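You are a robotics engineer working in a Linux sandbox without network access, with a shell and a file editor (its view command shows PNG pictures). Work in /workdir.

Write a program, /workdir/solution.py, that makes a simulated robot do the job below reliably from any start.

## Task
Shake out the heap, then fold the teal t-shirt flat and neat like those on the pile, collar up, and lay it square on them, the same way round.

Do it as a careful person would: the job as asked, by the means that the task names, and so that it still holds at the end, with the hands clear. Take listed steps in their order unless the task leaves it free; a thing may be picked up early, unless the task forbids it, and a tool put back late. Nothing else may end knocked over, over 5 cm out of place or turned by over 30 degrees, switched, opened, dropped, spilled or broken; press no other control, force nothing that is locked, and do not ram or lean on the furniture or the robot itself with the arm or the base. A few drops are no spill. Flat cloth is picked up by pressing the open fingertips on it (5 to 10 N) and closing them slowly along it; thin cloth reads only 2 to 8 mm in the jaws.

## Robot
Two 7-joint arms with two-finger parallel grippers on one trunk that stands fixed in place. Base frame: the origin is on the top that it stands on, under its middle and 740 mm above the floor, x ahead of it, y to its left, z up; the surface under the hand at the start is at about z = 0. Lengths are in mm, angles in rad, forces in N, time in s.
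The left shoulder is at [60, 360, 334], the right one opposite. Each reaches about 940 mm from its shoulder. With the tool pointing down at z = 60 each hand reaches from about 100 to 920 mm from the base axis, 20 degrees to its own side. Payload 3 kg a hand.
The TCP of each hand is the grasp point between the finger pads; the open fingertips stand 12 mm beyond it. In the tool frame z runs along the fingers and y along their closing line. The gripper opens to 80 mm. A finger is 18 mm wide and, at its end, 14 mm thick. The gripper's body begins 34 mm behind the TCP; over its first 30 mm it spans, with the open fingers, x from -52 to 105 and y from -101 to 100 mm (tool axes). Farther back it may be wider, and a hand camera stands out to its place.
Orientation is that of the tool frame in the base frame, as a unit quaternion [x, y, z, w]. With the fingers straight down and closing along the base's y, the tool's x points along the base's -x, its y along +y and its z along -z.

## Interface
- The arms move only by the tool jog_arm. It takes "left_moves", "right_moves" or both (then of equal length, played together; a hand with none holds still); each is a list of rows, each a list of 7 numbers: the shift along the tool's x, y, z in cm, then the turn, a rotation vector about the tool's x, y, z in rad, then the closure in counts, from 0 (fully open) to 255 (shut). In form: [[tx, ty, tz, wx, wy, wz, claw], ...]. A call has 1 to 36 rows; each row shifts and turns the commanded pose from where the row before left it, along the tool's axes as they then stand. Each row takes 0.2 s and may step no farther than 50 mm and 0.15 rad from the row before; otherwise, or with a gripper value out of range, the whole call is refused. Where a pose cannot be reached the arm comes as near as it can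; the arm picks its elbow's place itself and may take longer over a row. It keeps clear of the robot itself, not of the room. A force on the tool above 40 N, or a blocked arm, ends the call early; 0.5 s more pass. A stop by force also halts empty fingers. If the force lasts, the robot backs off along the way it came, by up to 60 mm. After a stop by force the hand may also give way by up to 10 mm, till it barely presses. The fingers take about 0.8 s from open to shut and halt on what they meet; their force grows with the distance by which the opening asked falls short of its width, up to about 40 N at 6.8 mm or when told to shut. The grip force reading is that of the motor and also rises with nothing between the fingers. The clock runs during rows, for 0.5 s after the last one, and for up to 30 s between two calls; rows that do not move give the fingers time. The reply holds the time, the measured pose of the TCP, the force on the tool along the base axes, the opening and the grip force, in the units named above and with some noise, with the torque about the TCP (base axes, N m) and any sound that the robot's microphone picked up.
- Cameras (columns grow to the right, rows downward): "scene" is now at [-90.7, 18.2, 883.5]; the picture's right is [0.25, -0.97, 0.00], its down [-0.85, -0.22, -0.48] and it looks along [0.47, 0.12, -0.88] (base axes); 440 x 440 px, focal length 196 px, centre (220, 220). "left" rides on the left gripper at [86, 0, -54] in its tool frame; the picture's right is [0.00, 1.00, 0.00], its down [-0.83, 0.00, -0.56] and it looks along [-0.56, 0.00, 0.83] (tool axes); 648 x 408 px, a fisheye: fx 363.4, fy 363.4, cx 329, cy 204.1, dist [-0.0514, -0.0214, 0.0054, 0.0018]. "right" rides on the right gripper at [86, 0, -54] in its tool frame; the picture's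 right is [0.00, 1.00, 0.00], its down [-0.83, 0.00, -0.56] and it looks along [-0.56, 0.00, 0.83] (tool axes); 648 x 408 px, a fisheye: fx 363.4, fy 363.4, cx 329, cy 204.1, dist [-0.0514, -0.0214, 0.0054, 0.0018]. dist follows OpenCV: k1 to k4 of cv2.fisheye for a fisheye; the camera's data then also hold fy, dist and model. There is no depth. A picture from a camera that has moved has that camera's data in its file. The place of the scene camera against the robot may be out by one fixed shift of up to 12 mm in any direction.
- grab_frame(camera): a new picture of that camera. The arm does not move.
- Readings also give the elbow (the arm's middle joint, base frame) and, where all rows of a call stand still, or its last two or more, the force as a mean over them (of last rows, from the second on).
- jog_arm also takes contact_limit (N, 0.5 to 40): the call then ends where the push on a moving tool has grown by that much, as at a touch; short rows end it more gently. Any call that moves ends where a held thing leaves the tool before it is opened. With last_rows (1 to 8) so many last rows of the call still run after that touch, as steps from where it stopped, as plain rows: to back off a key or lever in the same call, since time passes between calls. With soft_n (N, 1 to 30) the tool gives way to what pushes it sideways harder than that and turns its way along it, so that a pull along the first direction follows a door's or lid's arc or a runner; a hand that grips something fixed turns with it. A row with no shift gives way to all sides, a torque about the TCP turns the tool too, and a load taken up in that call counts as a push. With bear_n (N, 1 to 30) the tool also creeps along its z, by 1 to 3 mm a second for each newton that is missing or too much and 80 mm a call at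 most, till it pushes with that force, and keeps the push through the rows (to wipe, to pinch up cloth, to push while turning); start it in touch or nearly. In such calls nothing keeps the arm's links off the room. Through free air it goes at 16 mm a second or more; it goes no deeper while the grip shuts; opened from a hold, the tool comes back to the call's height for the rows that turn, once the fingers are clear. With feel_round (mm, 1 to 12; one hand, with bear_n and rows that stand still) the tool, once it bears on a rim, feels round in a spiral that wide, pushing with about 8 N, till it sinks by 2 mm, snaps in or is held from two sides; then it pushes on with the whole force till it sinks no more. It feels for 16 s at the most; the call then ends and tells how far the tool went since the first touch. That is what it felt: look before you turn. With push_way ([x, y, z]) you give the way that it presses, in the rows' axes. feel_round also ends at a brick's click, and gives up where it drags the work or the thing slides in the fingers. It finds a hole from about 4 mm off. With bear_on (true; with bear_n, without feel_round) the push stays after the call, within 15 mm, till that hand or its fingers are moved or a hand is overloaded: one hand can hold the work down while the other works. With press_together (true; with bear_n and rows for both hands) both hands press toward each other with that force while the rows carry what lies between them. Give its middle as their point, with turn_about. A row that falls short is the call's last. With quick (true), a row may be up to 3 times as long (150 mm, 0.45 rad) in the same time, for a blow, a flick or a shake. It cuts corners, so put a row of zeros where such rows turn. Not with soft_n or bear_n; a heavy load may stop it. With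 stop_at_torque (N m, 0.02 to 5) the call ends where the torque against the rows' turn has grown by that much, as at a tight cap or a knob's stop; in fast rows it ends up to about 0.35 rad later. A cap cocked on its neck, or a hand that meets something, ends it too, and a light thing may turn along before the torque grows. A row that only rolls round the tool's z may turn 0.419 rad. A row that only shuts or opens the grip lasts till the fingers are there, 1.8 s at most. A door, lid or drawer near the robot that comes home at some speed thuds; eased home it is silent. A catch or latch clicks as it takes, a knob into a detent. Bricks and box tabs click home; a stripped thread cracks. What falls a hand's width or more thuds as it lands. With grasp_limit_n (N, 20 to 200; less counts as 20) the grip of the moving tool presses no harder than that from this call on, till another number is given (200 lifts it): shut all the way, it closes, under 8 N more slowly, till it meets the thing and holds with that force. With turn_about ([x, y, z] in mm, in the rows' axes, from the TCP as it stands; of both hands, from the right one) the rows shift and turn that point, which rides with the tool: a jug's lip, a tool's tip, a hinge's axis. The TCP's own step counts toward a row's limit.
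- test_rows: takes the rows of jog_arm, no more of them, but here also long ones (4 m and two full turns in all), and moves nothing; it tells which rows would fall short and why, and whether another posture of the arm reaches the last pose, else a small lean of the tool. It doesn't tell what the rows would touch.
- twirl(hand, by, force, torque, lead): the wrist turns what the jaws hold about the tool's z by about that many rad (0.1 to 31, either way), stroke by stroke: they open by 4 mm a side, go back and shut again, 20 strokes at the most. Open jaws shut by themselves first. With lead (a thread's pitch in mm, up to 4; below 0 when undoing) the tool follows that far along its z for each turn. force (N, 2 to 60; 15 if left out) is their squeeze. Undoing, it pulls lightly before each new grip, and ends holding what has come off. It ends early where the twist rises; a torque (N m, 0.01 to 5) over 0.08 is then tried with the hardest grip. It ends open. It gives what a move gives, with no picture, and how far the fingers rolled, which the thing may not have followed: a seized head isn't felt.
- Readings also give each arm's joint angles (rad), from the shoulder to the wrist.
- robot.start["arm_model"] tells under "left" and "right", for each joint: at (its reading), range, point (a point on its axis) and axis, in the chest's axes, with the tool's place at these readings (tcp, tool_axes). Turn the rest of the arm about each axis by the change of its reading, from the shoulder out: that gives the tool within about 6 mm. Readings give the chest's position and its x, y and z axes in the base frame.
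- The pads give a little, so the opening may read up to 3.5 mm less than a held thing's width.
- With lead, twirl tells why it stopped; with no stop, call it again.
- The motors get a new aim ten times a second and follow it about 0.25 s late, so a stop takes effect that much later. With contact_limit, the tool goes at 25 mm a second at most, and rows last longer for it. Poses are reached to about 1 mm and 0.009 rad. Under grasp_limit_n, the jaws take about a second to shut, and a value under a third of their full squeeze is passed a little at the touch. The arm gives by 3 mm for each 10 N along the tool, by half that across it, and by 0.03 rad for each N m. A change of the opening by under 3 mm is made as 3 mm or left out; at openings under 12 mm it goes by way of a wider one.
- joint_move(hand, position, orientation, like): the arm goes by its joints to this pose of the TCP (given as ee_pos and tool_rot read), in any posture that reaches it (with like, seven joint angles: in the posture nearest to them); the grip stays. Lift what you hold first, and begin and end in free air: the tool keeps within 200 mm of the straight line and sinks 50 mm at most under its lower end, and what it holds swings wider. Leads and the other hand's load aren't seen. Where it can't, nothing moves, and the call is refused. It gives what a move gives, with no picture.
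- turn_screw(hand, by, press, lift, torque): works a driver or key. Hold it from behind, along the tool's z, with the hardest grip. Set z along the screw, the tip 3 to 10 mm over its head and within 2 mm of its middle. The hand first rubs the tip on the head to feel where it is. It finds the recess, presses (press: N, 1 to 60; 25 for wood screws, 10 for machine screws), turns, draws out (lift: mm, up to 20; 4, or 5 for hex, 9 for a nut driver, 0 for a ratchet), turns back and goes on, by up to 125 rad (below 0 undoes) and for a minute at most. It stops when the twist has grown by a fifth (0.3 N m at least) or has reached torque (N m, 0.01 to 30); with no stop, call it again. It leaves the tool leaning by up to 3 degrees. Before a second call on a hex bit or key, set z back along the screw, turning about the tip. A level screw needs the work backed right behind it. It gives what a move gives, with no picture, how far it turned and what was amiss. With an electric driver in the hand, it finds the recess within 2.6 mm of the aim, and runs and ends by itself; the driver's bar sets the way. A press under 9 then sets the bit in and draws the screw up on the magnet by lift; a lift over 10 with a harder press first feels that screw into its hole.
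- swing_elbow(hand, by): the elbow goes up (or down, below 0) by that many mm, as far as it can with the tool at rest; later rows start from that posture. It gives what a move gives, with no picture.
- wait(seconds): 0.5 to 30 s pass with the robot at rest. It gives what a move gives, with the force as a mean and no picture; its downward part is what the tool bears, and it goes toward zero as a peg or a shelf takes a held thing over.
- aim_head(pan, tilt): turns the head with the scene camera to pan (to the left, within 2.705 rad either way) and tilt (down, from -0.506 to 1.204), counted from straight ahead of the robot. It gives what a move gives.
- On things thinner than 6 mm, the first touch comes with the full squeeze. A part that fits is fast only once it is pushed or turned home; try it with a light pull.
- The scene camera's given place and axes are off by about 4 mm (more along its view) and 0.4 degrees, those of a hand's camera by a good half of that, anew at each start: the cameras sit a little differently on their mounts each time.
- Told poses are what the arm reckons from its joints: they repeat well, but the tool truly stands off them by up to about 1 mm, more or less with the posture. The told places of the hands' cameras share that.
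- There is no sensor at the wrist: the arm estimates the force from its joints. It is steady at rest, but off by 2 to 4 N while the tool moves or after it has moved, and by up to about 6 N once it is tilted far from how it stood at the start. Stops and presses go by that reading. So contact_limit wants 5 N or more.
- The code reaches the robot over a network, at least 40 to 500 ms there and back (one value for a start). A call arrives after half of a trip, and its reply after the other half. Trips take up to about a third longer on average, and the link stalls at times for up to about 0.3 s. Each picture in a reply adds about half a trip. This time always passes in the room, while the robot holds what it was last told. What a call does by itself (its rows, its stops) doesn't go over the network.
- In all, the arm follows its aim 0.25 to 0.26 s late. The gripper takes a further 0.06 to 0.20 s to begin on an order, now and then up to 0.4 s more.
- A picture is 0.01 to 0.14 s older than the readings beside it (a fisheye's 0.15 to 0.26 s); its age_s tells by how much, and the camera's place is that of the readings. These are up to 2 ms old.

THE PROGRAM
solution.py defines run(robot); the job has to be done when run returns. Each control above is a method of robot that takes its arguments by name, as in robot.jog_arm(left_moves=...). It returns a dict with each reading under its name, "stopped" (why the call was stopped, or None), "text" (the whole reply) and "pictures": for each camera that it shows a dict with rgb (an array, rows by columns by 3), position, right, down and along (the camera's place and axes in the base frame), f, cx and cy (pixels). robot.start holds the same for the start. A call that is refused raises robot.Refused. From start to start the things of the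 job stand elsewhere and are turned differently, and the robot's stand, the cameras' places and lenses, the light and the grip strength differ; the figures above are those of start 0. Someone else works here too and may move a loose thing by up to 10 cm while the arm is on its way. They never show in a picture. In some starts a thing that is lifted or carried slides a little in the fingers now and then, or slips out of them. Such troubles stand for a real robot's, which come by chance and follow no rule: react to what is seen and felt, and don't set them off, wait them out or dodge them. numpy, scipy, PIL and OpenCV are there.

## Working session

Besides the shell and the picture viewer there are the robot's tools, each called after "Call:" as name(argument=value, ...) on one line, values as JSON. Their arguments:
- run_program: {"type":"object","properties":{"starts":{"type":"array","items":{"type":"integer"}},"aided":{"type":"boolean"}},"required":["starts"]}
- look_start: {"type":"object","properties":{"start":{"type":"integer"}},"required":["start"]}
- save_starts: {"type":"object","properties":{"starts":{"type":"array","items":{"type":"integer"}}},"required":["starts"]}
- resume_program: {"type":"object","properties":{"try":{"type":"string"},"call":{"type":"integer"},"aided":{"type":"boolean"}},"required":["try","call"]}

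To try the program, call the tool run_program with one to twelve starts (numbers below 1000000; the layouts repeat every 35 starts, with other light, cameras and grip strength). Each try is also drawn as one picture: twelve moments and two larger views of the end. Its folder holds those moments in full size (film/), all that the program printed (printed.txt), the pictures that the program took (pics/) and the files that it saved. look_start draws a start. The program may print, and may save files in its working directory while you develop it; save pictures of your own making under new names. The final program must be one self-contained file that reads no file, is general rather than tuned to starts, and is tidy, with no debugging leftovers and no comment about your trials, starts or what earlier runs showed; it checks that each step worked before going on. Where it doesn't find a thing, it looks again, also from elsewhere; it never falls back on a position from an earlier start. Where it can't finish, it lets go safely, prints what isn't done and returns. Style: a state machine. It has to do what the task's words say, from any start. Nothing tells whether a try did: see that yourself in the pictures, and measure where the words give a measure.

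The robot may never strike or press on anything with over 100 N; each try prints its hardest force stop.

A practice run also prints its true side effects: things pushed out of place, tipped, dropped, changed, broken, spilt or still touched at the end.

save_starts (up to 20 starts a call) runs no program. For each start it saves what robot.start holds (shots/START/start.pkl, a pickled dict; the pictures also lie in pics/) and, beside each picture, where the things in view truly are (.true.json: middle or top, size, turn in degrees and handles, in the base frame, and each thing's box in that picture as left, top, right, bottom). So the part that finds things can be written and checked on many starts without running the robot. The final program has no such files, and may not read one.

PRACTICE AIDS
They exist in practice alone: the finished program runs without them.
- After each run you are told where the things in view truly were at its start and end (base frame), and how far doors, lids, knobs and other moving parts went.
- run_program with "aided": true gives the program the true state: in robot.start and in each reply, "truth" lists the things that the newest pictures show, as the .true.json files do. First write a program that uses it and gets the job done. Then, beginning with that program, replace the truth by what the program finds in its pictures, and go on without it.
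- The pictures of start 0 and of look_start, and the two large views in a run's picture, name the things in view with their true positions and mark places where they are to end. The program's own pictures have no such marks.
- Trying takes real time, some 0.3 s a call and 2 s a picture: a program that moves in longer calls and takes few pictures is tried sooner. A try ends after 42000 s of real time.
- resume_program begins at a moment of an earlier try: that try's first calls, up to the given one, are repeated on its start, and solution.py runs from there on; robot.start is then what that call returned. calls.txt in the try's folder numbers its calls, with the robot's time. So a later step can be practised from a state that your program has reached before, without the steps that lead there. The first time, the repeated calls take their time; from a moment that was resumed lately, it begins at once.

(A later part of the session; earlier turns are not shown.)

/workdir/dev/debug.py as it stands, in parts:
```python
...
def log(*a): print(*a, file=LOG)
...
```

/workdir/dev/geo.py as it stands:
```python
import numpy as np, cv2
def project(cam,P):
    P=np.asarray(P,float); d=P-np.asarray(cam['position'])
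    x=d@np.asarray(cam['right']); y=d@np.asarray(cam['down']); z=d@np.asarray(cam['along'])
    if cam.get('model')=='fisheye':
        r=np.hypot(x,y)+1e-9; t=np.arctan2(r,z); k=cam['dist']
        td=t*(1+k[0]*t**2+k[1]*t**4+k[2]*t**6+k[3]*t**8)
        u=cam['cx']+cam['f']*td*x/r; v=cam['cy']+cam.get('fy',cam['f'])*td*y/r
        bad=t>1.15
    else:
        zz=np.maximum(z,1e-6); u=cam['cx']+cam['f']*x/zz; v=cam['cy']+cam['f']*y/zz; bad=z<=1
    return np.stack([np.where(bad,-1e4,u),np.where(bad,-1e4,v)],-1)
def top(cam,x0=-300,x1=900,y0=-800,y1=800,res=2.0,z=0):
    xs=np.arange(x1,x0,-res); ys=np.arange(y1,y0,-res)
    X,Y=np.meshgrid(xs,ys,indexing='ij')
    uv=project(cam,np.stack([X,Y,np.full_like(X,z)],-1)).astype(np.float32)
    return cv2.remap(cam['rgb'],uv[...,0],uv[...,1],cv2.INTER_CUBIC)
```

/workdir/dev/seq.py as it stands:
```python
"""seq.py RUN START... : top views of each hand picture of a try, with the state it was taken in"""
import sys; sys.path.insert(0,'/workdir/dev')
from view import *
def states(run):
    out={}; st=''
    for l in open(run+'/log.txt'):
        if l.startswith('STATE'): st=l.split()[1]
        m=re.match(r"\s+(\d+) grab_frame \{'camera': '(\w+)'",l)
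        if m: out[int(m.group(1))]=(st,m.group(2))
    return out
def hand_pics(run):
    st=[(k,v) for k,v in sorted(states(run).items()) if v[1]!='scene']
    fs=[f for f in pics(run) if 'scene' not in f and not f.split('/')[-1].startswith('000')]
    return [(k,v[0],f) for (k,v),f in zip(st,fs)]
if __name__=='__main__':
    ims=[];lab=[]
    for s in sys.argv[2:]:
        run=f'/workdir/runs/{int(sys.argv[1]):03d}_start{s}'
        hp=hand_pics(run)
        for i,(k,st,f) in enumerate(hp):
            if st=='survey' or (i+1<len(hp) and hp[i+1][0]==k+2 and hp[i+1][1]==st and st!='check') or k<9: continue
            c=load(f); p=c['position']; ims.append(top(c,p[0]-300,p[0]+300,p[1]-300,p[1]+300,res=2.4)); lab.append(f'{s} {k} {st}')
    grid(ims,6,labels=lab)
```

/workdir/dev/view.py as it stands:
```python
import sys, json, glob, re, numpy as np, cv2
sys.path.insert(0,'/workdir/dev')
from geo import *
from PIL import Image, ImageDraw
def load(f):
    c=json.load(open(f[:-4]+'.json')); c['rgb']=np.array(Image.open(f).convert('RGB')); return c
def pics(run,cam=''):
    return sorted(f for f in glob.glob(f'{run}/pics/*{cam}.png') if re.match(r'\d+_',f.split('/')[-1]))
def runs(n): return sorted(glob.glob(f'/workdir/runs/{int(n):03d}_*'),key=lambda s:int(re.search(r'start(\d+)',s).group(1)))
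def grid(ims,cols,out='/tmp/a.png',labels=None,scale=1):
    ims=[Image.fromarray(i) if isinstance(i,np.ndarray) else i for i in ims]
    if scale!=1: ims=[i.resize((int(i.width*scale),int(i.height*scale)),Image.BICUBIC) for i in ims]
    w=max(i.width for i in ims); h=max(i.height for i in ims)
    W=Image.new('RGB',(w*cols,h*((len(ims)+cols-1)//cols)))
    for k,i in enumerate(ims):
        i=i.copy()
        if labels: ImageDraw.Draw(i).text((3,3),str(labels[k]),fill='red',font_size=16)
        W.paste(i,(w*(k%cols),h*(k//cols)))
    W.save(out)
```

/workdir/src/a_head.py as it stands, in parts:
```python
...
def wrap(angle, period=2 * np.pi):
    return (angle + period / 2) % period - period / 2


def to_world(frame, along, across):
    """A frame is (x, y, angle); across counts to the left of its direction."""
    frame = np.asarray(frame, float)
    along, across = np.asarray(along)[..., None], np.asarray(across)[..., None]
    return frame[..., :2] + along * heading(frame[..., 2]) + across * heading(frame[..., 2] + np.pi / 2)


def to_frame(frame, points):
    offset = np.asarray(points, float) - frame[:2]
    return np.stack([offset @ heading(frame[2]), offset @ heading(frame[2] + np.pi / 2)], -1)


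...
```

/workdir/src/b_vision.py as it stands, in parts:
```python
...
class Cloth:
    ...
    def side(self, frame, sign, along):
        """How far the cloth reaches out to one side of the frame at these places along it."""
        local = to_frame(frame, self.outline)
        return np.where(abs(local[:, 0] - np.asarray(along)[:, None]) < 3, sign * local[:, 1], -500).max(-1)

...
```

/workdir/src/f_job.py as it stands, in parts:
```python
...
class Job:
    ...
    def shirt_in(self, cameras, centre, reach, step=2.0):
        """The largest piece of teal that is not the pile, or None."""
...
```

View /tmp/a.png

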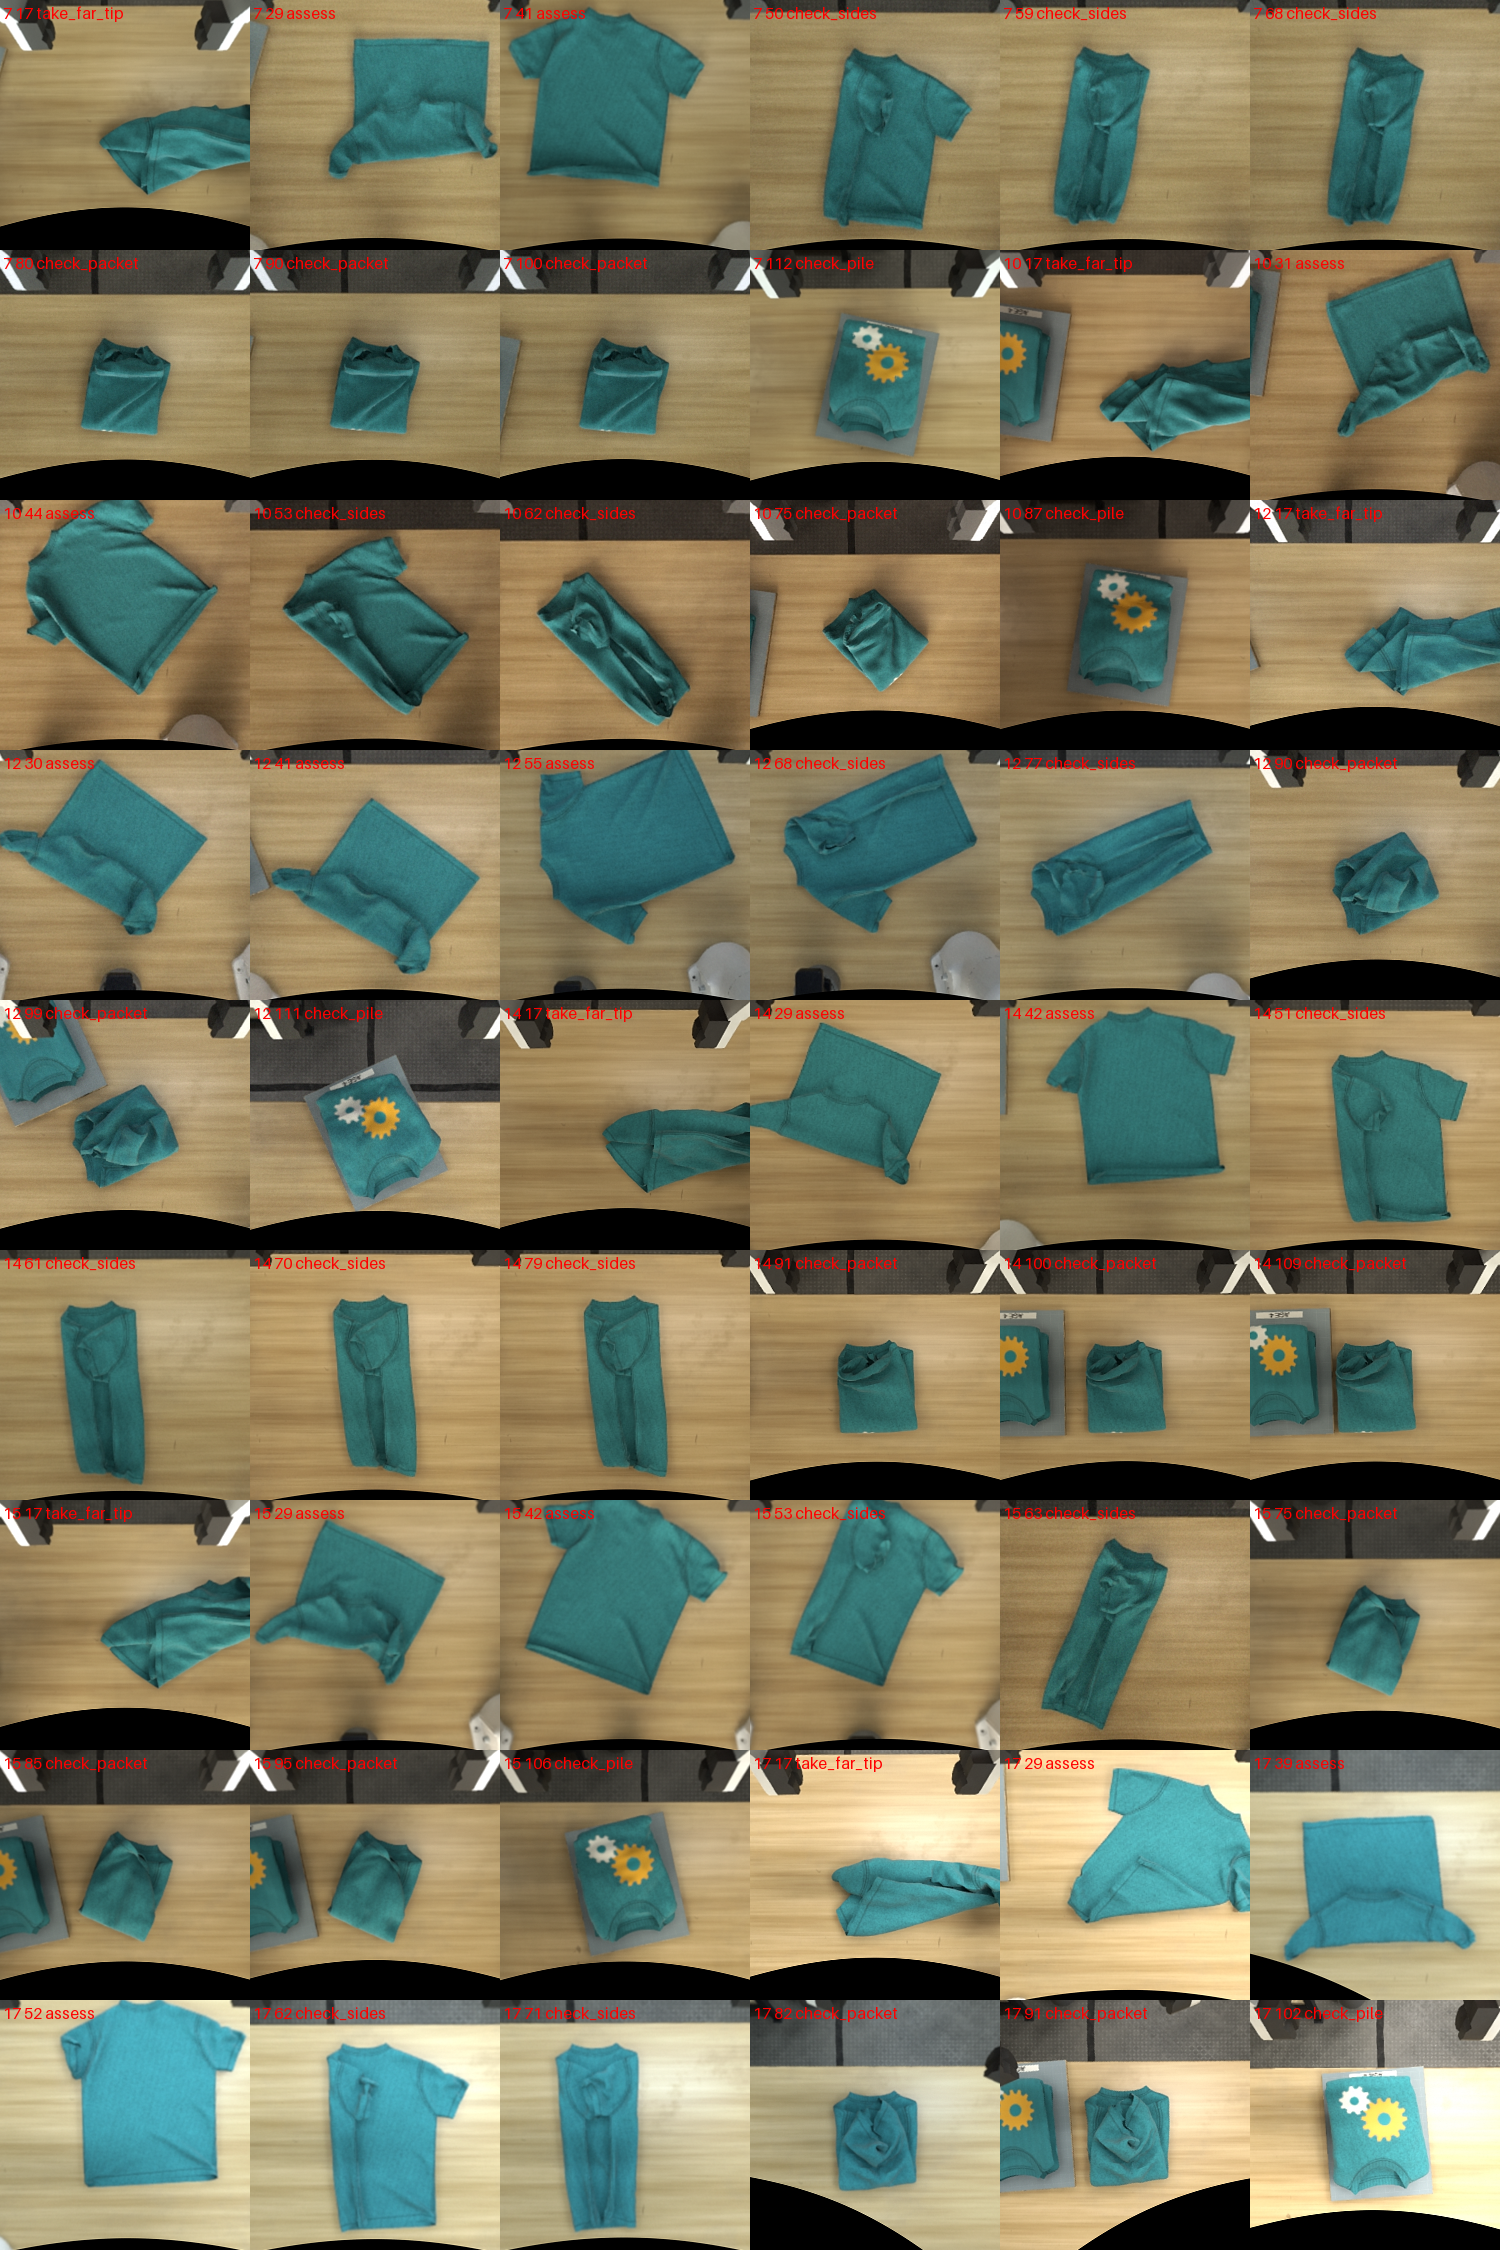

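```bash
cd /workdir; grep -A3 "STATE check_pile" runs/013_start17/log.txt | cut -c1-700; python3 - <<'E'
import json
print(json.dumps(json.load(open('/workdir/shots/17/pics/000_scene.true.json')))[:2500])
E
ls runs/013_start17/pics | tail -8
```

```text
STATE check_pile call 100 t 311.1 real 3112
   101 jog 20 real 4 t 316.7  ('l', [643, 223, 364], 80.2, [1, 0, -1], 'q', [0.4, 0.5, -0.3, 1.3, 0.2, 1.8, 0.1]) ('r', [342, -540, 382], 79.8, [0, 0, 0], 'q', [0.1, -0.8, -0.5, 2.6, -0.4, 1.3, 0.1]) 
   102 grab_frame {'camera': 'left'} {'corners': [[688.0, 157.0, 72.0], [677.0, 324.0, 71.0], [469.0, 306.0, 55.0], [495.0, 114.0, 48.0]], 'top_z': 91.0, 'own_corners': [[499.0, 172.0, 54.0], [539.0, 243.0, 61.0], [545.0, 195.0, 68.0], [534.0, 245.0, 59.0]]}
   onpile [-113. -104.] [129.  96.] print [-3.  1.]
{"time_s": 0.0, "things": [{"name": "teal t-shirt", "centre": [504.0, 124.0, 32.0], "corners": [[611.0, 88.0, 4.0], [441.0, 235.0, 8.0], [400.0, 154.0, 2.0], [588.0, 36.0, 3.0]], "top_z": 111.0, "own_corners": [[582.0, 140.0, 1.0], [511.0, 122.0, 1.0], [442.0, 215.0, 1.0], [569.0, 56.0, 1.0]], "lies_open": 0.21, "neck": [418.0, 135.0, 5.0], "box": [208, 243, 253, 279]}, {"name": "folded teal t-shirt", "centre": [547.0, 508.0, 40.0], "size": [189.0, 229.0, 21.0], "yaw": 94.0, "tilt": 0, "foot_top_z": [30.0, 51.0], "box": [144, 219, 187, 253]}, {"name": "folded teal t-shirt", "centre": [535.0, 501.0, 19.0], "size": [189.0, 229.0, 21.0], "yaw": 91.0, "tilt": 0, "foot_top_z": [7.0, 31.0], "box": [145, 226, 188, 256]}, {"name": "shirt board", "centre": [554.0, 503.0, 5.0], "size": [240.0, 300.0, 9.0], "yaw": 92.0, "tilt": 0, "foot_top_z": [0.0, 9.0], "box": [135, 216, 198, 265]}]}
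107_right.json
107_right.png
116_left.json
116_left.png
118_left.json
118_left.png
131_left.json
131_left.png
```

View /workdir/runs/013_start17/film.png

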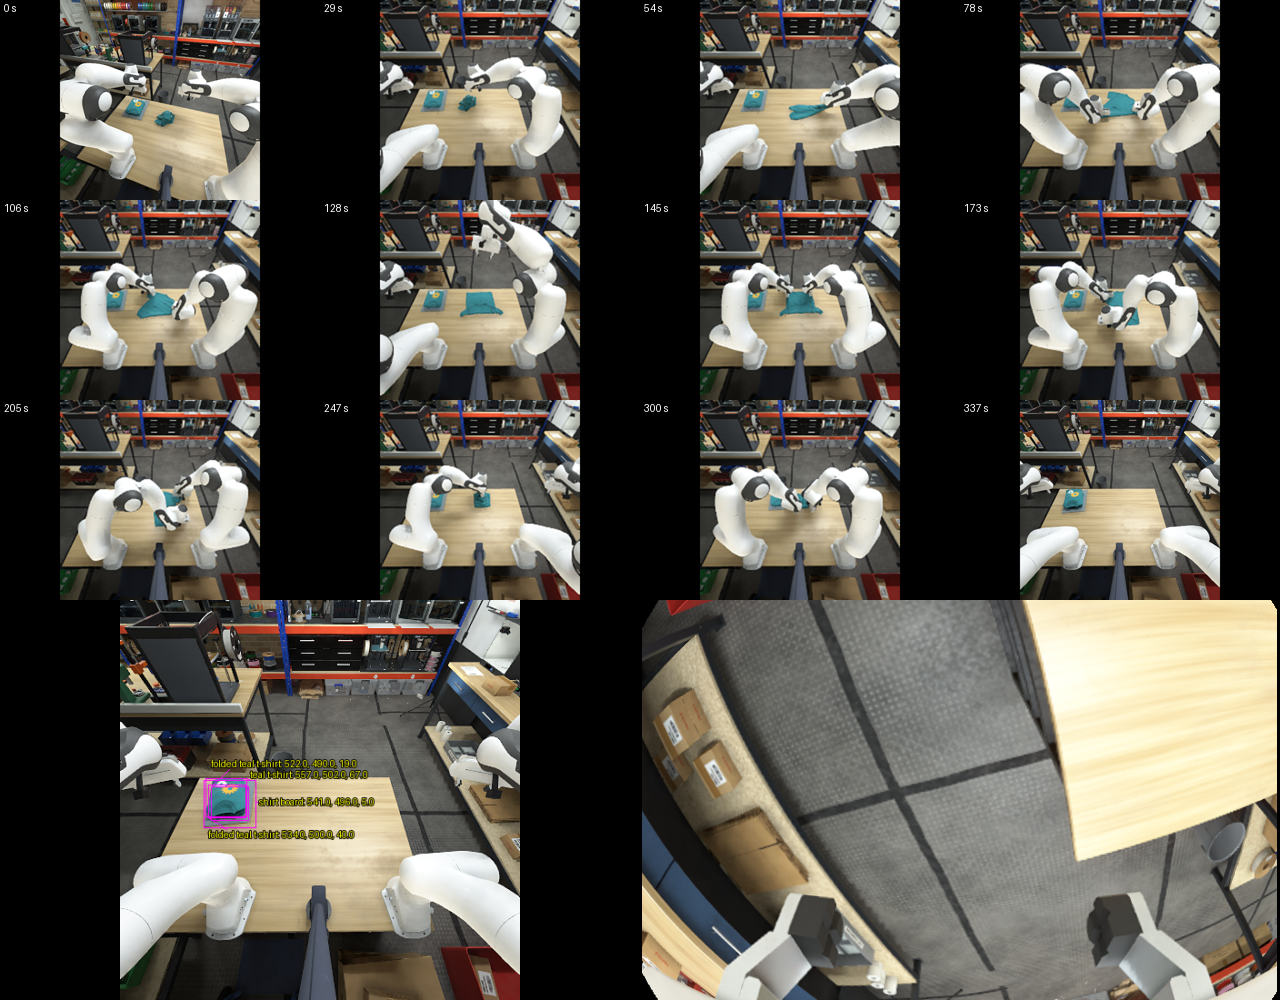

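```bash
cd /workdir; cat > dev/final.py <<'E'
"""final.py RUN: true corners of the shirt in the (measured) pile frame at check_pile"""
import sys; sys.path.insert(0,'/workdir/dev')
from view import runs
import re,ast,numpy as np
np.set_printoptions(precision=0,suppress=True,linewidth=200)
for run in runs(sys.argv[1]):
    L=open(run+'/log.txt').read().split('\n'); st=''; last=None
    for i,l in enumerate(L):
        if l.startswith('STATE'): st=l.split()[1]
        if st=='check_pile' and "'corners'" in l:
            d=ast.literal_eval(l[l.index("{'corners'"):]); p=next(x for x in L[i:] if x.startswith('   pile ['))
            P=np.array(p[9:p.index(']')].split(),float)
            R=np.array([[np.cos(P[2]),np.sin(P[2])],[-np.sin(P[2]),np.cos(P[2])]])
            f=lambda q:((np.array(q)[:,:2]-P[:2])@R.T).round().astype(int).tolist()
            print(run.split('start')[1],'corners',f(d['corners']),'top',d['top_z'],'hem,cuffs',f(d['own_corners']),L[i+1].strip())
E
python3 dev/final.py 13; python3 dev/final.py 12
```

```text
5 corners [[109, -83], [121, 82], [-93, 93], [-86, -101]] top 91.0 hem,cuffs [[-59, -92], [-39, 75], [-37, -30], [-16, -18]] onpile [-113. -105.] [128.  98.] print [-8. -2.]
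7 corners [[128, 85], [-85, 73], [-65, -90], [122, -79]] top 93.0 hem,cuffs [[-64, -23], [-28, 53], [7, -10], [-2, 33]] onpile [-102.  -94.] [131.  95.] print [16.  5.]
10 corners [[126, 76], [-91, 76], [-71, -82], [115, -77]] top 93.0 hem,cuffs [[-60, -22], [-33, 44], [2, 10], [1, 32]] onpile [-105.  -91.] [135.  94.] print [16.  9.]
12 corners [[99, -90], [118, 83], [-87, 99], [-90, -95]] top 94.0 hem,cuffs [[-90, -95], [-32, 70], [-17, -35], [-45, -12]] onpile [-112. -119.] [129.  95.] print [-5. -6.]
15 corners [[129, -76], [114, 79], [-94, 70], [-69, -93]] top 95.0 hem,cuffs [[67, -51], [-19, 65], [2, -23], [-19, 30]] onpile [-103.  -94.] [137.  91.] print [ 7. -3.]
17 corners [[116, -77], [122, 90], [-87, 93], [-80, -101]] top 91.0 hem,cuffs [[-70, -44], [-23, 23], [-22, -25], [-28, 25]] onpile [-113. -104.] [129.  96.] print [-3.  1.]
0 corners [[106, -95], [118, 90], [-75, 108], [-61, -119]] top 84.0 hem,cuffs [[-70, -80], [-69, 98], [10, -6], [-30, 4]] pile [571.73 218.5    0.21] frame [ 482.13 -100.69   -0.28] creases {1: 92, -1: 92} [200. 214. 205.]
0 corners [[108, -97], [117, 88], [-75, 104], [-60, -123]] top 84.0 hem,cuffs [[-69, -84], [-69, 95], [10, -9], [-30, 0]] pile [513.53 488.87   0.21] frame [ 482.13 -100.69   -0.28] creases {1: 92, -1: 92} [200. 214. 205.]
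4 corners [[121, -83], [119, 90], [-99, 87], [-74, -90]] top 86.0 hem,cuffs [[-12, -92], [-37, 90], [-29, 22], [-20, 11]] pile [508.76 204.47   0.35] frame [ 556.92 -182.53    0.33] creases {1: 92, -1: 92} [184. 220. 191.]
16 corners [[125, 92], [-56, 102], [-45, -116], [115, -97]] top 89.0 hem,cuffs [[-48, -100], [-52, 103], [16, 20], [-4, -34]] pile [496.39 333.73  -0.03] frame [509.47  14.87  -0.05] creases {1: 92, -1: 92} [198. 198. 199.]
16 corners [[123, 97], [-58, 101], [-42, -116], [117, -93]] top 89.0 hem,cuffs [[-46, -100], [-55, 102], [15, 21], [-4, -32]] pile [499.28 432.02  -0.03] frame [509.47  14.87  -0.05] creases {1: 92, -1: 92} [198. 198. 199.]
```

```bash
cd /workdir; for s in 7 14 15 12 0 16; do echo "== $s"; grep -B4 "TROUBLE" runs/013_start$s/log.txt | grep -v "grab_frame" | cut -c1-420; done
```

```text
== 7
STATE fold_half call 59 t 173.8 real 2100
   hold [14.39] {'left': array([240.73,  64.64,  19.  ,  -1.75,  -0.17,   0.  ]), 'right': array([226.75, -51.29,  19.  ,   1.39,  -0.17,   0.  ])}
   60 jog 16 real 3 t 178.1  ('l', [241, 64, 110], 79.5, [0, 0, -1], 'q', [1.8, -0.1, -0.7, 3.0, 0.3, 0.1, -1.0]) ('r', [227, -52, 110], 80.0, [1, 0, 0], 'q', [0.7, -0.1, 0.5, 2.9, 0.6, 0.1, -0.8]) 
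   61 jog 3 real 2 t 180.8 stopped in row 2 (left hand): the arm was blocked (arm near the other arm); the commanded pose is now the measured one ('l', [242, 64, 96], 41.5, [0, -1, 0], 'q', [0.5, -0.0, 0.7, 2.9, 0.8, 0.1, -1.4]) ('r', [228, -50, 97], 42.0, [0, 1, 0], 'q', [0.8, 0.0, 0.4, 2.9, 0.6, 0.0, -0.8]) 
TROUBLE stopped in row 2 (left hand): the arm was blocked (arm near the other arm); the commanded pose is now the measured one
== 14
STATE fold_half call 61 t 204.1 real 2334
   hold [10.92] {'left': array([228.89,  70.57,  19.  ,  -1.47,  -0.17,   0.  ]), 'right': array([202.9 , -49.51,  19.  ,   1.67,  -0.17,   0.  ])}
   62 jog 17 real 3 t 209.2  ('l', [228, 71, 110], 80.0, [2, 1, -3], 'q', [-0.0, -0.2, 1.3, 2.9, 1.2, 0.3, -1.3]) ('r', [205, -49, 108], 79.6, [1, -1, 1], 'q', [1.1, -0.1, 0.2, 3.0, 0.7, 0.1, -1.1]) 
   63 jog 3 real 5 t 212.0  ('l', [230, 71, 44], 42.0, [2, 1, -2], 'q', [0.5, 0.3, 0.6, 3.0, 0.3, -0.2, -0.8]) ('r', [203, -50, 25], 41.6, [1, -1, 2], 'q', [0.4, 0.5, 0.8, 2.8, 1.1, -0.3, -1.6]) {'left hand out of reach, approached as far as the arm can': 'row 3 (row 3: the arm would meet the other arm; short by 20.0 mm and 0.0 rad)'}
TROUBLE a hand fell short of its way
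--
STATE fold_half call 70 t 230.1 real 2398
   hold [7.68] {'left': array([229.89,  72.58,  19.  ,  -1.47,   0.  ,   0.  ]), 'right': array([205.88, -47.3 ,  19.  ,   2.07,  -0.35,   0.  ])}
   71 jog 20 real 4 t 235.8  ('l', [229, 74, 111], 79.6, [1, 0, -2], 'q', [0.7, -0.1, 0.4, 2.9, 0.1, 0.3, -0.5]) ('r', [204, -49, 107], 80.0, [1, -2, 1], 'q', [1.1, -0.1, 0.2, 2.9, 1.2, 0.3, -2.1]) 
   72 jog 3 real 2 t 239.2  ('l', [230, 73, 64], 41.6, [1, -1, -2], 'q', [0.6, 0.1, 0.3, 2.9, -0.2, 0.1, -0.3]) ('r', [206, -50, 53], 42.0, [1, -2, 1], 'q', [-0.0, 0.5, 1.2, 2.8, 1.3, -0.1, -2.3]) {'left hand out of reach, approached as far as the arm can': 'row 2 (row 2: the arm would meet the other arm; short by 11.0 mm and 0.0 rad)'}
TROUBLE a hand fell short of its way
--
   112 jog 6 real 44 t 347.8  ('l', [406, 104, 20], 59.9, [0, 3, 5], 'q', [0.3, 0.4, 0.3, 2.6, 0.4, -0.0, -1.3]) ('r', [413, -35, 24], 59.7, [0, -2, 3], 'q', [0.4, 0.5, 0.4, 2.4, 1.2, 0.1, -2.0]) 
   113 jog 6 real 47 t 349.8  ('l', [406, 104, 20], 59.9, [0, 2, 7], 'q', [0.3, 0.4, 0.3, 2.6, 0.4, -0.0, -1.3]) ('r', [413, -34, 22], 59.5, [2, -3, 5], 'q', [0.4, 0.5, 0.4, 2.4, 1.2, 0.1, -2.0]) 
   114 jog 5 real 82 t 353.2  ('l', [406, 104, 20], 7.2, [3, 1, 7], 'q', [0.3, 0.4, 0.3, 2.6, 0.4, 0.0, -1.3]) ('r', [414, -34, 22], 7.0, [0, 0, 6], 'q', [0.4, 0.5, 0.4, 2.4, 1.2, 0.1, -2.1]) {'the right forearm leant on something, up to 8 N': ''}
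   115 jog 24 real 22 t 354.1 stopped in row 1 (left hand): the arm was blocked (forearm on the other arm); the commanded pose is now the measured one ('l', [406, 104, 22], 7.0, [1, 1, 2], 'q', [0.3, 0.4, 0.3, 2.6, 0.4, 0.0, -1.3]) ('r', [415, -34, 22], 7.0, [1, -2, 3], 'q', [0.4, 0.5, 0.4, 2.4, 1.2, 0.1, -2.1]) {'the left forearm leant on something, up to 8 N': ''}
TROUBLE stopped in row 1 (left hand): the arm was blocked (forearm on the other arm); the commanded pose is now the measured one
== 15
STATE carry call 85 t 271.4 real 2735
   hold [5.44] {'left': array([415.29,  71.75,  23.  ,  -1.92,   0.  ,   0.  ]), 'right': array([370.78, -50.03,  23.  ,   1.22,  -0.35,   0.  ])}
   86 jog 17 real 4 t 276.9  ('l', [414, 71, 109], 79.6, [0, -1, 2], 'q', [-0.0, 0.2, 0.7, 2.5, -0.3, 0.4, -1.0]) ('r', [371, -50, 111], 79.6, [-1, 0, 2], 'q', [0.8, 0.1, 0.1, 2.6, 1.3, 0.1, -1.6]) 
   87 jog 3 real 14 t 279.6  ('l', [416, 71, 48], 59.6, [1, 0, 2], 'q', [0.1, 0.4, 0.5, 2.5, -0.6, 0.3, -0.8]) ('r', [370, -53, 30], 59.6, [0, -1, 2], 'q', [0.1, 0.6, 0.7, 2.7, 0.6, -0.3, -1.1]) {'left hand out of reach, approached as far as the arm can': 'row 3 (row 3: the arm would meet the other arm; short by 19.0 mm and 0.0 rad)'}
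TROUBLE a hand fell short of its way
== 12
   31 jog 20 real 5 t 105.9  ('l', [530, 35, 110], 79.6, [0, 0, 0], 'q', [0.3, 0.4, 0.3, 2.1, -0.2, 0.6, -1.5]) ('r', [364, -194, 110], 79.9, [0, 1, 1], 'q', [0.4, -0.1, 0.2, 3.0, 0.6, 0.1, -0.9]) 
   32 jog 3 real 8 t 107.4  ('l', [530, 36, 21], 29.5, [0, 0, 2], 'q', [0.4, 0.6, 0.2, 2.1, -0.3, 0.4, -1.4]) ('r', [366, -194, 22], 29.9, [0, -1, 1], 'q', [-0.2, 0.6, 0.9, 2.7, 1.2, -0.4, -1.6]) 
   33 jog 6 real 29 t 109.2  ('l', [530, 36, 15], 29.5, [1, 1, 5], 'q', [0.4, 0.6, 0.2, 2.1, -0.3, 0.4, -1.4]) ('r', [366, -193, 16], 29.9, [3, 1, 2], 'q', [-0.2, 0.6, 0.9, 2.7, 1.2, -0.4, -1.6]) 
   34 jog 6 real 11 t 109.9 stopped in row 1 (right hand): the force on the tool passed its limit at 50 N (the readings are from after the stop); the commanded pose is now the measured one ('l', [531, 36, 15], 29.5, [0, 0, 1], 'q', [0.4, 0.6, 0.2, 2.1, -0.3, 0.4, -1.4]) ('r', [366, -194, 15], 29.9, [-1, -1, 2], 'q', [-0.2, 0.6, 0.9, 2.7, 1.2, -0.4, -1.6]) 
TROUBLE stopped in row 1 (right hand): the force on the tool passed its limit at 50 N (the readings are from after the stop); the commanded pose is now the measured one
== 0
   37 jog 3 real 17 t 114.9  ('l', [247, 160, 55], 27.5, [0, 0, -1], 'q', [0.3, 0.1, 0.3, 3.0, -0.7, 0.0, -0.7]) ('r', [128, -105, 79], 27.7, [1, 0, 0], 'q', [0.2, -0.4, 1.6, 3.0, 1.3, 0.4, -0.7]) {'left hand out of reach, approached as far as the arm can': "row 2 (row 2: the arm would meet the robot's body; short by 23.0 mm and 0.0 rad)"}
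   pile [518.26 490.19   0.19] frame [510.67 -58.65  -3.76] None
STATE assess call 37 t 114.9 real 1538
   38 jog 17 real 1 t 116.4  ('l', [247, 160, 55], 79.9, [0, 0, -1], 'q', [0.3, 0.1, 0.3, 3.0, -0.7, 0.0, -0.7]) ('r', [142, -94, 104], 79.6, [0, 1, -2], 'q', [0.3, -0.5, 1.4, 3.0, 1.1, 0.6, -0.5]) {'left hand out of reach, approached as far as the arm can': 'row 1 (row 1: joint 4 at its end (1 is at the shoulder); short by 30.0 mm and 0.14 rad)'}
TROUBLE a hand fell short of its way
--
   60 jog 10 real 2 t 167.6  ('l', [136, -98, 110], 79.9, [1, 0, 2], 'q', [1.0, 0.3, 0.3, 2.3, 0.3, 0.8, 0.7]) ('r', [381, -257, 110], 79.6, [1, 2, 1], 'q', [0.2, -0.1, 0.1, 2.8, 0.2, 0.6, 0.5]) 
   61 jog 3 real 5 t 169.0  ('l', [138, -97, 23], 36.5, [1, -1, 2], 'q', [1.0, 0.5, 0.3, 2.3, 0.3, 0.6, 0.6]) ('r', [384, -258, 23], 36.4, [0, 2, 0], 'q', [0.2, 0.3, 0.1, 2.8, 0.3, 0.3, 0.4]) 
   62 jog 6 real 26 t 170.9  ('l', [136, -96, 17], 36.5, [0, -1, 6], 'q', [1.1, 0.5, 0.3, 2.3, 0.3, 0.6, 0.6]) ('r', [383, -258, 16], 36.4, [-1, 1, 6], 'q', [0.2, 0.3, 0.1, 2.8, 0.4, 0.2, 0.3]) 
   63 jog 5 real 137 t 178.5 stopped in row 5 (right hand): the force on the tool passed its limit at 49 N (the readings are from after the stop); the commanded pose is now the measured one ('l', [136, -96, 17], 4.9, [0, 0, 3], 'q', [1.1, 0.5, 0.3, 2.3, 0.3, 0.6, 0.6]) ('r', [383, -257, 16], 4.0, [2, 2, 13], 'q', [0.2, 0.3, 0.1, 2.8, 0.4, 0.2, 0.3]) 
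TROUBLE stopped in row 5 (right hand): the force on the tool passed its limit at 49 N (the readings are from after the stop); the commanded pose is now the measured one
--
   105 jog 3 real 21 t 284.3  ('l', [244, 166, 54], 27.7, [-1, 0, 0], 'q', [0.3, 0.1, 0.3, 3.0, -0.9, 0.0, -0.5]) ('r', [119, -100, 77], 27.5, [2, 1, 0], 'q', [0.2, -0.8, 1.7, 3.0, 1.5, 0.8, -0.7]) {'left hand out of reach, approached as far as the arm can': "row 2 (row 2: the arm would meet the robot's body; short by 24.0 mm and 0.0 rad)"}
   pile [518.26 490.19   0.19] frame [ 390.99 -104.64    1.52] None
STATE assess call 105 t 284.3 real 3024
   106 jog 17 real 4 t 285.9  ('l', [245, 166, 54], 79.7, [-1, 0, 1], 'q', [0.2, 0.1, 0.3, 3.0, -0.8, 0.0, -0.6]) ('r', [134, -89, 118], 79.9, [2, 0, -2], 'q', [0.3, -0.9, 1.4, 3.0, 1.3, 0.9, -0.6]) {'left hand out of reach, approached as far as the arm can': 'row 1 (row 1: joint 4 at its end (1 is at the shoulder); short by 39.0 mm and 0.122 rad)'}
TROUBLE a hand fell short of its way
== 16
STATE regrip call 115 t 360.3 real 3721
   hold [38.53] {'left': array([378.48, 291.11,  16.  ,   0.56,   0.  ,   0.  ]), 'right': array([536.31, -11.07,  16.  ,   0.94,   0.  ,   0.  ])}
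   116 jog 15 real 3 t 365.2  ('l', [378, 292, 111], 79.8, [-2, 0, 2], 'q', [-0.0, -0.1, 0.3, 3.0, 0.1, 0.3, 0.7]) ('r', [537, -10, 112], 79.8, [1, 1, 0], 'q', [0.8, 0.5, -0.2, 2.1, 0.1, 0.6, -0.4]) 
   117 jog 4 real 11 t 367.4 stopped in row 4 (left hand): the force on the tool passed its limit at 40 N (the readings are from after the stop); the commanded pose is now the measured one ('l', [378, 291, 21], 39.7, [0, 0, 2], 'q', [0.2, 0.3, -0.0, 2.9, -0.4, -0.0, 1.1]) ('r', [536, -12, 21], 39.7, [-2, 0, -1], 'q', [0.8, 0.7, -0.1, 2.0, 0.2, 0.5, -0.4]) 
TROUBLE stopped in row 4 (left hand): the force on the tool passed its limit at 40 N (the readings are from after the stop); the commanded pose is now the measured one
```

```bash
cd /workdir; cat > dev/folds.py <<'E'
"""folds.py RUN...: each side fold: edges before and after in the frame used for it"""
import sys; sys.path.insert(0,'/workdir/dev')
from seq import *
import pickle,ast
src=''.join(open(f'/workdir/src/{n}.py').read() for n in ('a_head','b_vision','c_model','d_arms','e_strokes','f_job')); exec(src)
def cloth_at(run,hp,k0,k1,J,centre):
    cams=[load(f) for k,st,f in hp if k0<k<=k1]
    job=Job.__new__(Job); job.__dict__.update(J); job.room_at=lambda p:np.zeros(p.shape[:-1])
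    return job.shirt_in(cams,centre,430)
def steps(run):
    L=open(run+'/log.txt').read().split('\n'); S=[(i,l.split()[1],int(l.split()[3])) for i,l in enumerate(L) if l.startswith('STATE')]
    return L,S
if __name__=='__main__':
  for n in sys.argv[1:]:
    for run in runs(n):
        L,S=steps(run); hp=hand_pics(run)
        for j,(i,st,k) in enumerate(S[:-2]):
            if st!='fold_side' or S[j+1][1]!='check_sides': continue
            J=pickle.load(open(run+'/job_%03d.pkl'%k,'rb')); J2=pickle.load(open(run+'/job_%03d.pkl'%S[j+1][2],'rb')); F=J['frame']; sign=J2['folded'][-1]
            c=to_world(F,200,0); A=cloth_at(run,hp,S[j-1][2],k,J,c); B=cloth_at(run,hp,S[j+1][2],S[j+2][2],J,c)
            if A is None or B is None: continue
            jogs=[[(m[0],np.array(ast.literal_eval(m[1]),float),float(m[2])) for m in re.findall(r"\('(.)', (\[.*?\]), ([\d.]+)",l)] for l in L[i:S[j+1][0]] if ' jog ' in l]
            hold=next(l for l in L[i:] if 'hold' in l); P={h:np.array(ast.literal_eval(x)) for h,x in re.findall(r"'(.)\w+': array\((\[.*?\])\)",hold)}
            out=[]
            for (h,p0,w0),(h,p1,w1) in zip(jogs[-4],jogs[-3]):
                a,b=to_frame(F,p0[:2]),to_frame(F,p1[:2]); out.append((a[0],'%3d:%3d>%3d w%.1f t%3d l%+.1f'%(a[0],sign*a[1],sign*b[1],w1,np.degrees(wrap(P[h][3]-F[2],np.pi))*sign,P[h][4])))
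            al=(30,120,210,300,380); f=lambda C,s:' '.join('%3d'%v for v in C.side(F,s,al))
            print('%2s %d'%(run.split('start')[1],len(J2['folded'])),'|',' | '.join(o for _,o in sorted(out)),'| was',f(A,sign),'| now',f(B,sign),'| other',f(A,-sign)[:11],'>',f(B,-sign)[:11])
E
python3 dev/folds.py 13 12
```

```text
 0 1 |  17:138> 45 w3.6 t 44 l+0.2 | 314:224>-18 w4.3 t  0 l+0.4 | was 157 156 157 234 161 | now  77  85  89  95  94 | other 158 157 155 > 149 145 143
 3 1 |  12:138> 45 w2.9 t  0 l+0.0 | 306:185> 19 w4.3 t-45 l+0.0 | was 156 156 154 198 154 | now  74  74  72  72  74 | other 158 156 156 > 140 144 146
 4 1 |   3:126> 58 w4.9 t  0 l-0.2 | 294:231>-26 w3.2 t-89 l-0.3 | was 153 154 156 240 121 | now  85  80  76  70  65 | other 154 154 157 > 148 148 153
 5 1 |  15:134> 50 w3.9 t  0 l+0.0 | 320:232>-27 w3.5 t-44 l+0.2 | was 153 155 155 233 168 | now  67  75  77  75  76 | other 156 154 156 > 146 146 152
 5 1 |  12:136> 48 w5.1 t  0 l+0.0 | 340:190> 16 w2.3 t  0 l+0.0 | was 155 157 160 182 168 | now  88  97 101 104 105 | other 159 157 160 > 151 151 152
 5 2 |  16:150> 33 w3.0 t  0 l+0.0 | 305:202>  4 w3.6 t  0 l+0.2 | was 160 159 160 211 168 | now  95  97  95  92  90 | other  77  88  91 >  64  76  81
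 7 1 |   4:138> 45 w3.8 t  0 l+0.0 | 281:214>-12 w3.5 t  0 l+0.2 | was 152 153 154 229  94 | now  93  93  88  87  72 | other 151 153 152 > 142 146 188
 7 2 |  19:143> 41 w4.3 t  0 l+0.0 | 291:210> -5 w3.8 t  0 l+0.0 | was 160 160 158 233  89 | now  87  97  98  99  83 | other  76  78  76 >  68  72  72
 9 1 |  20:141> 44 w2.9 t  0 l-0.2 | 317:217>-12 w3.5 t  0 l+0.4 | was 156 156 157 226 158 | now  96  98  94  92  88 | other 154 156 156 > 143 146 149
 9 2 |  21:144> 41 w3.6 t-89 l-0.2 | 330:214> -7 w4.1 t  0 l+0.0 | was 159 159 159 215 177 | now  69  83  92  93  95 | other  79  84  84 >  76  80  77
10 1 |  10:134> 49 w3.8 t  0 l+0.0 | 265:190> 13 w4.5 t-45 l+0.4 | was 151 151 151 161  90 | now  92  91  84  81  76 | other 149 152 149 > 140 144 144
10 2 |  24:154> 33 w4.5 t 89 l-0.3 | 283:215>-11 w3.5 t  0 l+0.4 | was 157 160 158 227  67 | now  61  80  91 101  57 | other  75  75  70 >  72  71  63
12 1 |  21:142> 42 w4.0 t  0 l+0.0 | 315:208> -2 w2.9 t  0 l+0.0 | was 154 153 154 209 134 | now  89  93  94  94  94 | other 153 154 152 > 140 144 147
12 2 |  22:136> 49 w3.6 t  0 l-0.2 | 321:225>-19 w3.6 t  0 l+0.4 | was 160 160 160 217 165 | now  79  89  92  93  91 | other  69  77  82 >  61  72  79
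14 1 |  21:140> 45 w4.0 t  0 l+0.0 | 266:208> -4 w4.0 t  0 l+0.2 | was 157 154 158 198 110 | now  89  95  97  95  88 | other 156 155 156 > 137 140 146
14 2 |  15:154> 29 w4.0 t  0 l+0.0 | 288:207> -3 w4.2 t  0 l+0.2 | was 161 159 159 227  79 | now  94  98  94  94  79 | other  67  77  83 >  63  69  75
15 1 |  13:137> 47 w3.8 t  0 l+0.0 | 313:216>-12 w3.8 t  0 l+0.2 | was 154 156 152 228 140 | now  89  89  87  90  85 | other 156 154 156 > 144 142 146
15 2 |  23:146> 39 w4.2 t  0 l-0.3 | 314:215> -8 w3.6 t  0 l+0.2 | was 161 159 162 223 170 | now  93  93  93  95  94 | other  72  74  71 >  64  68  65
16 1 |  17:136> 48 w4.2 t  0 l+0.0 | 324:207> -1 w4.1 t-45 l+0.0 | was 154 156 153 205 136 | now  84  84  83  83  82 | other 155 153 156 > 141 143 150
17 1 |  13:132> 51 w4.2 t  0 l+0.0 | 325:191> 14 w3.4 t  0 l+0.0 | was 155 156 155 192 164 | now  83  92  93  97  94 | other 156 155 158 > 144 145 150
17 2 |  26:146> 38 w3.0 t  0 l+0.0 | 328:225>-18 w2.3 t  0 l+0.2 | was 162 158 160 219 171 | now  94  95  99  97 101 | other  66  78  84 >  54  70  76Traceback (most recent call last):
  File "/workdir/dev/folds.py", line 19, in <module>
    J=pickle.load(open(run+'/job_%03d.pkl'%k,'rb')); J2=pickle.load(open(run+'/job_%03d.pkl'%S[j+1][2],'rb')); F=J['frame']; sign=J2['folded'][-1]
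                                                                                                                                  ~~^^^^^^^^^^
KeyError: 'folded'
```

```bash
cd /workdir; ls runs | sed 's/_start.*//' | uniq -c; for r in 004 005 006 007 008 009 010 011; do d=$(ls -d runs/${r}_* | head -1); echo "== $r $(ls -d runs/${r}_* | sed 's/.*start//' | tr '\n' ' ')"; grep -n -i -E "def (carry|lay_on|place|stack|lift|transfer|put)[a-z_]*|one.hand|single" $d/solution.py | head -6; done
```

```text
      1 002
      1 004
      4 005
     12 006
     12 007
     12 008
     12 009
     12 010
     12 011
     12 012
     12 013
== 004 0 
== 005 0 16 3 7 
== 006 0 10 15 16 18 24 3 34 4 6 7 9 
== 007 0 14 15 16 17 19 23 25 3 34 5 7 
== 008 1 11 12 15 17 2 20 21 26 27 33 6 
== 009 0 10 12 15 17 20 3 33 4 5 7 9 
768:        """Shake the shirt out from one hand and draw it along the table, so that its far tip shows."""
907:    def carry(self):
== 010 0 10 12 14 17 19 25 3 4 5 7 9 
768:        """Shake the shirt out from one hand and draw it along the table, so that its far tip shows."""
907:    def carry(self):
== 011 0 10 12 14 15 16 17 3 4 5 7 9 
622:def carry_strokes(packets, piles, span):
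679:        self.tip_way = 0.0        # the way in which the tip pointed that one hand holds
911:        """Shake the shirt out from one hand and draw it along the table, so that its far tip shows."""
1095:    def carry(self):
1115:        """After trouble: keep one hand's hold if the cloth hangs from it, open the others and lift them clear."""
```

```bash
cd /workdir; for r in 002 004 005 006 007 008; do d=$(ls -d runs/${r}_* | head -1); echo "== $r"; grep -n -E "^\s*def " $d/solution.py | awk '{print $3}' | cut -d'(' -f1 | tr '\n' ' ' | cut -c1-900; echo; done; sed -n 907,935p runs/009_start0/solution.py; for d in runs/009_* runs/010_*; do echo $d $(tail -1 $d/printed.txt | cut -c1-150); done
```

```text
== 002

== 004
 __init__ pos rot width force rows play go  

== 005
 __init__ pos rot width force rows play go return return p=np.pi): return cam, spots,  

== 006
 __init__ pos rot width force rows play go return return p=np.pi): return cam, spots,  

== 007
print return return p=np.pi): return return z): return __init__ pos rot width force play go cam, d): spots, H=560,  look 

== 008
 

    def carry(self):
        """Lift the folded shirt by the middle of its fold and lay it on the pile, collar first."""
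        frame, pile = self.frame, self.pile
        edge = np.median(self.cloth.end(frame, -1, (-10, 0, 10))) + TUNE["carry_inset"]
        far = self.pile_size[0] / 2 - 12
        turns = wrap(pile[2] - frame[2]) + np.array([0, 2 * np.pi, -2 * np.pi])
        start, closing = frame[2] + 0 * turns, frame[2] + turns
        lifted, over = to_world(frame, edge + 170, 0), to_world(pile, far - 235 - TUNE["carry_drag"], 0)
        roll = TUNE["carry_roll"]
        path = stroke((to_world(frame, edge, 0), CLEAR, start), (to_world(frame, edge, 0), 26, start),
                      (to_world(frame, edge + 60, 0), 140, start), (lifted, 320, start),
                      (0.67 * lifted + 0.33 * over, 330, start + turns / 3), (0.33 * lifted + 0.67 * over, 330, start + 2 * turns / 3),
                      (over, 320, closing), (over, PILE_TOP + 215, closing),
                      (to_world(pile, far - 110 - TUNE["carry_drag"], 0), PILE_TOP + 140, closing, roll / 2),
                      (to_world(pile, far - 20, 0), PILE_TOP + 50, closing, roll), (to_world(pile, far, 0), PILE_TOP + 26, closing, roll),
                      (to_world(pile, far + 20, 0), PILE_TOP + 50, closing, roll), (to_world(pile, far + 20, 0), PILE_TOP + 130, closing))
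        _, stops = self.choose([path], bonus=-abs(turns))
        self.arms.pinch(stops, TUNE["carry_gap"])
        self.arms.move({hand: way[2:7] for hand, way in stops.items()}, step=36.0, rest=3)
        self.arms.check_hold(stops)
        self.arms.move({hand: way[7:-2] for hand, way in stops.items()}, step=28.0)
        self.arms.let_go({hand: way[-2:] for hand, way in stops.items()}, 36)
        return self.check

    def check(self):
        self.photograph(self.pile[:2], 450)
        self.photograph(self.pile[:2] - (0, 260), 260)
        self.missing = None
        return None
runs/009_start0 survey assess pick_up shake spread assess lay_flat assess lay_flat assess lay_flat assess fold_side fold_side fold_half !stopped in row 4 (right hand)
runs/009_start10 survey assess pick_up shake spread assess pick_up shake spread assess lay_flat assess lay_flat assess lay_flat assess pick_up shake
runs/009_start12 survey assess pick_up shake spread assess pick_up shake !a hand fell short of its way recover shake spread assess lay_flat assess lay_flat assess lay_
runs/009_start15 survey assess pick_up shake !a hand fell short of its way recover shake spread assess pick_up shake !a hand fell short of its way
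runs/009_start17 survey !the pile is not to be seen recover survey !the pile is not to be seen
runs/009_start20 survey assess pick_up shake spread assess lay_flat assess pick_up shake spread assess pick_up !stopped in row 6 (right hand): the force recover assess
runs/009_start3 survey assess pick_up shake spread assess pick_up !stopped in row 6 (left hand): the force recover assess pick_up !stopped in row 6 (left hand): the
runs/009_start33 survey assess pick_up shake spread assess lay_flat assess fold_side fold_side fold_half !a hand fell short of its way recover !a hand fell short of it
runs/009_start4 survey assess pick_up shake spread assess lay_flat assess lay_flat assess lay_flat !a hand fell short of its way recover !a hand fell short of its way
runs/009_start5 survey assess pick_up shake spread assess lay_flat assess lay_flat assess lay_flat assess fold_side fold_side fold_half carry check
runs/009_start7 survey assess pick_up shake spread assess lay_flat assess lay_flat assess lay_flat !stopped in row 4 (left hand): the force recover assess lay_flat a
runs/009_start9 survey assess pick_up shake spread assess lay_flat assess lay_flat !a hand fell short of its way recover shake !a hand fell short of its way
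runs/010_start0 pushes
runs/010_start10 postures
runs/010_start12 postures
runs/010_start14 pushes
runs/010_start17 pushes
runs/010_start19 pushes
runs/010_start25 pushes
runs/010_start3 postures
runs/010_start4 postures
runs/010_start5 postures
runs/010_start7 postures
runs/010_start9 posturesgrep: runs/002_start1/solution.py: No such file or directory
```

```bash
cd /workdir; ls runs/002_start1 | head; tail -3 runs/009_start5/log.txt | cut -c1-300; python3 - <<'E'
import sys; sys.path.insert(0,'/workdir/dev')
from view import *
ims=[];lab=[]
for r in ('009_start5','012_start4','012_start0','012_start16','013_start7','013_start17'):
    fs=[f for f in pics('/workdir/runs/'+r) if 'scene' not in f][-3:]
    for f in fs:
        c=load(f); ims.append(c['rgb']); lab.append(r+' '+f.split('/')[-1])
grid(ims,3,labels=lab,scale=0.8)
E
```

```text
pics
   111 jog 8 real 2 t 340.0  ('l', [514, 121, 174], 79.7, [-1, 0, -1]) ('r', [340, -540, 380], 79.8, [0, -1, 0]) 
   112 grab_frame {'camera': 'left'} {'centre': [383.0, 366.0, 71.0], 'corners': [[533.0, 390.0, 67.0], [373.0, 481.0, 61.0], [279.0, 373.0, 46.0], [368.0, 257.0, 28.0]], 'top_z': 124.0, 'own_corners': [[369.0, 354.0, 57.0], [395.0, 361.0, 54.0], [295.0, 449.0, 19.0], [353.0, 260.0, 25.0]], 'lies_op
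   pile [434.8  380.35   0.23] [222. 184.] frame [525.98   1.89  -0.07] creases {1: 81, -1: 98} [223. 204.]
```

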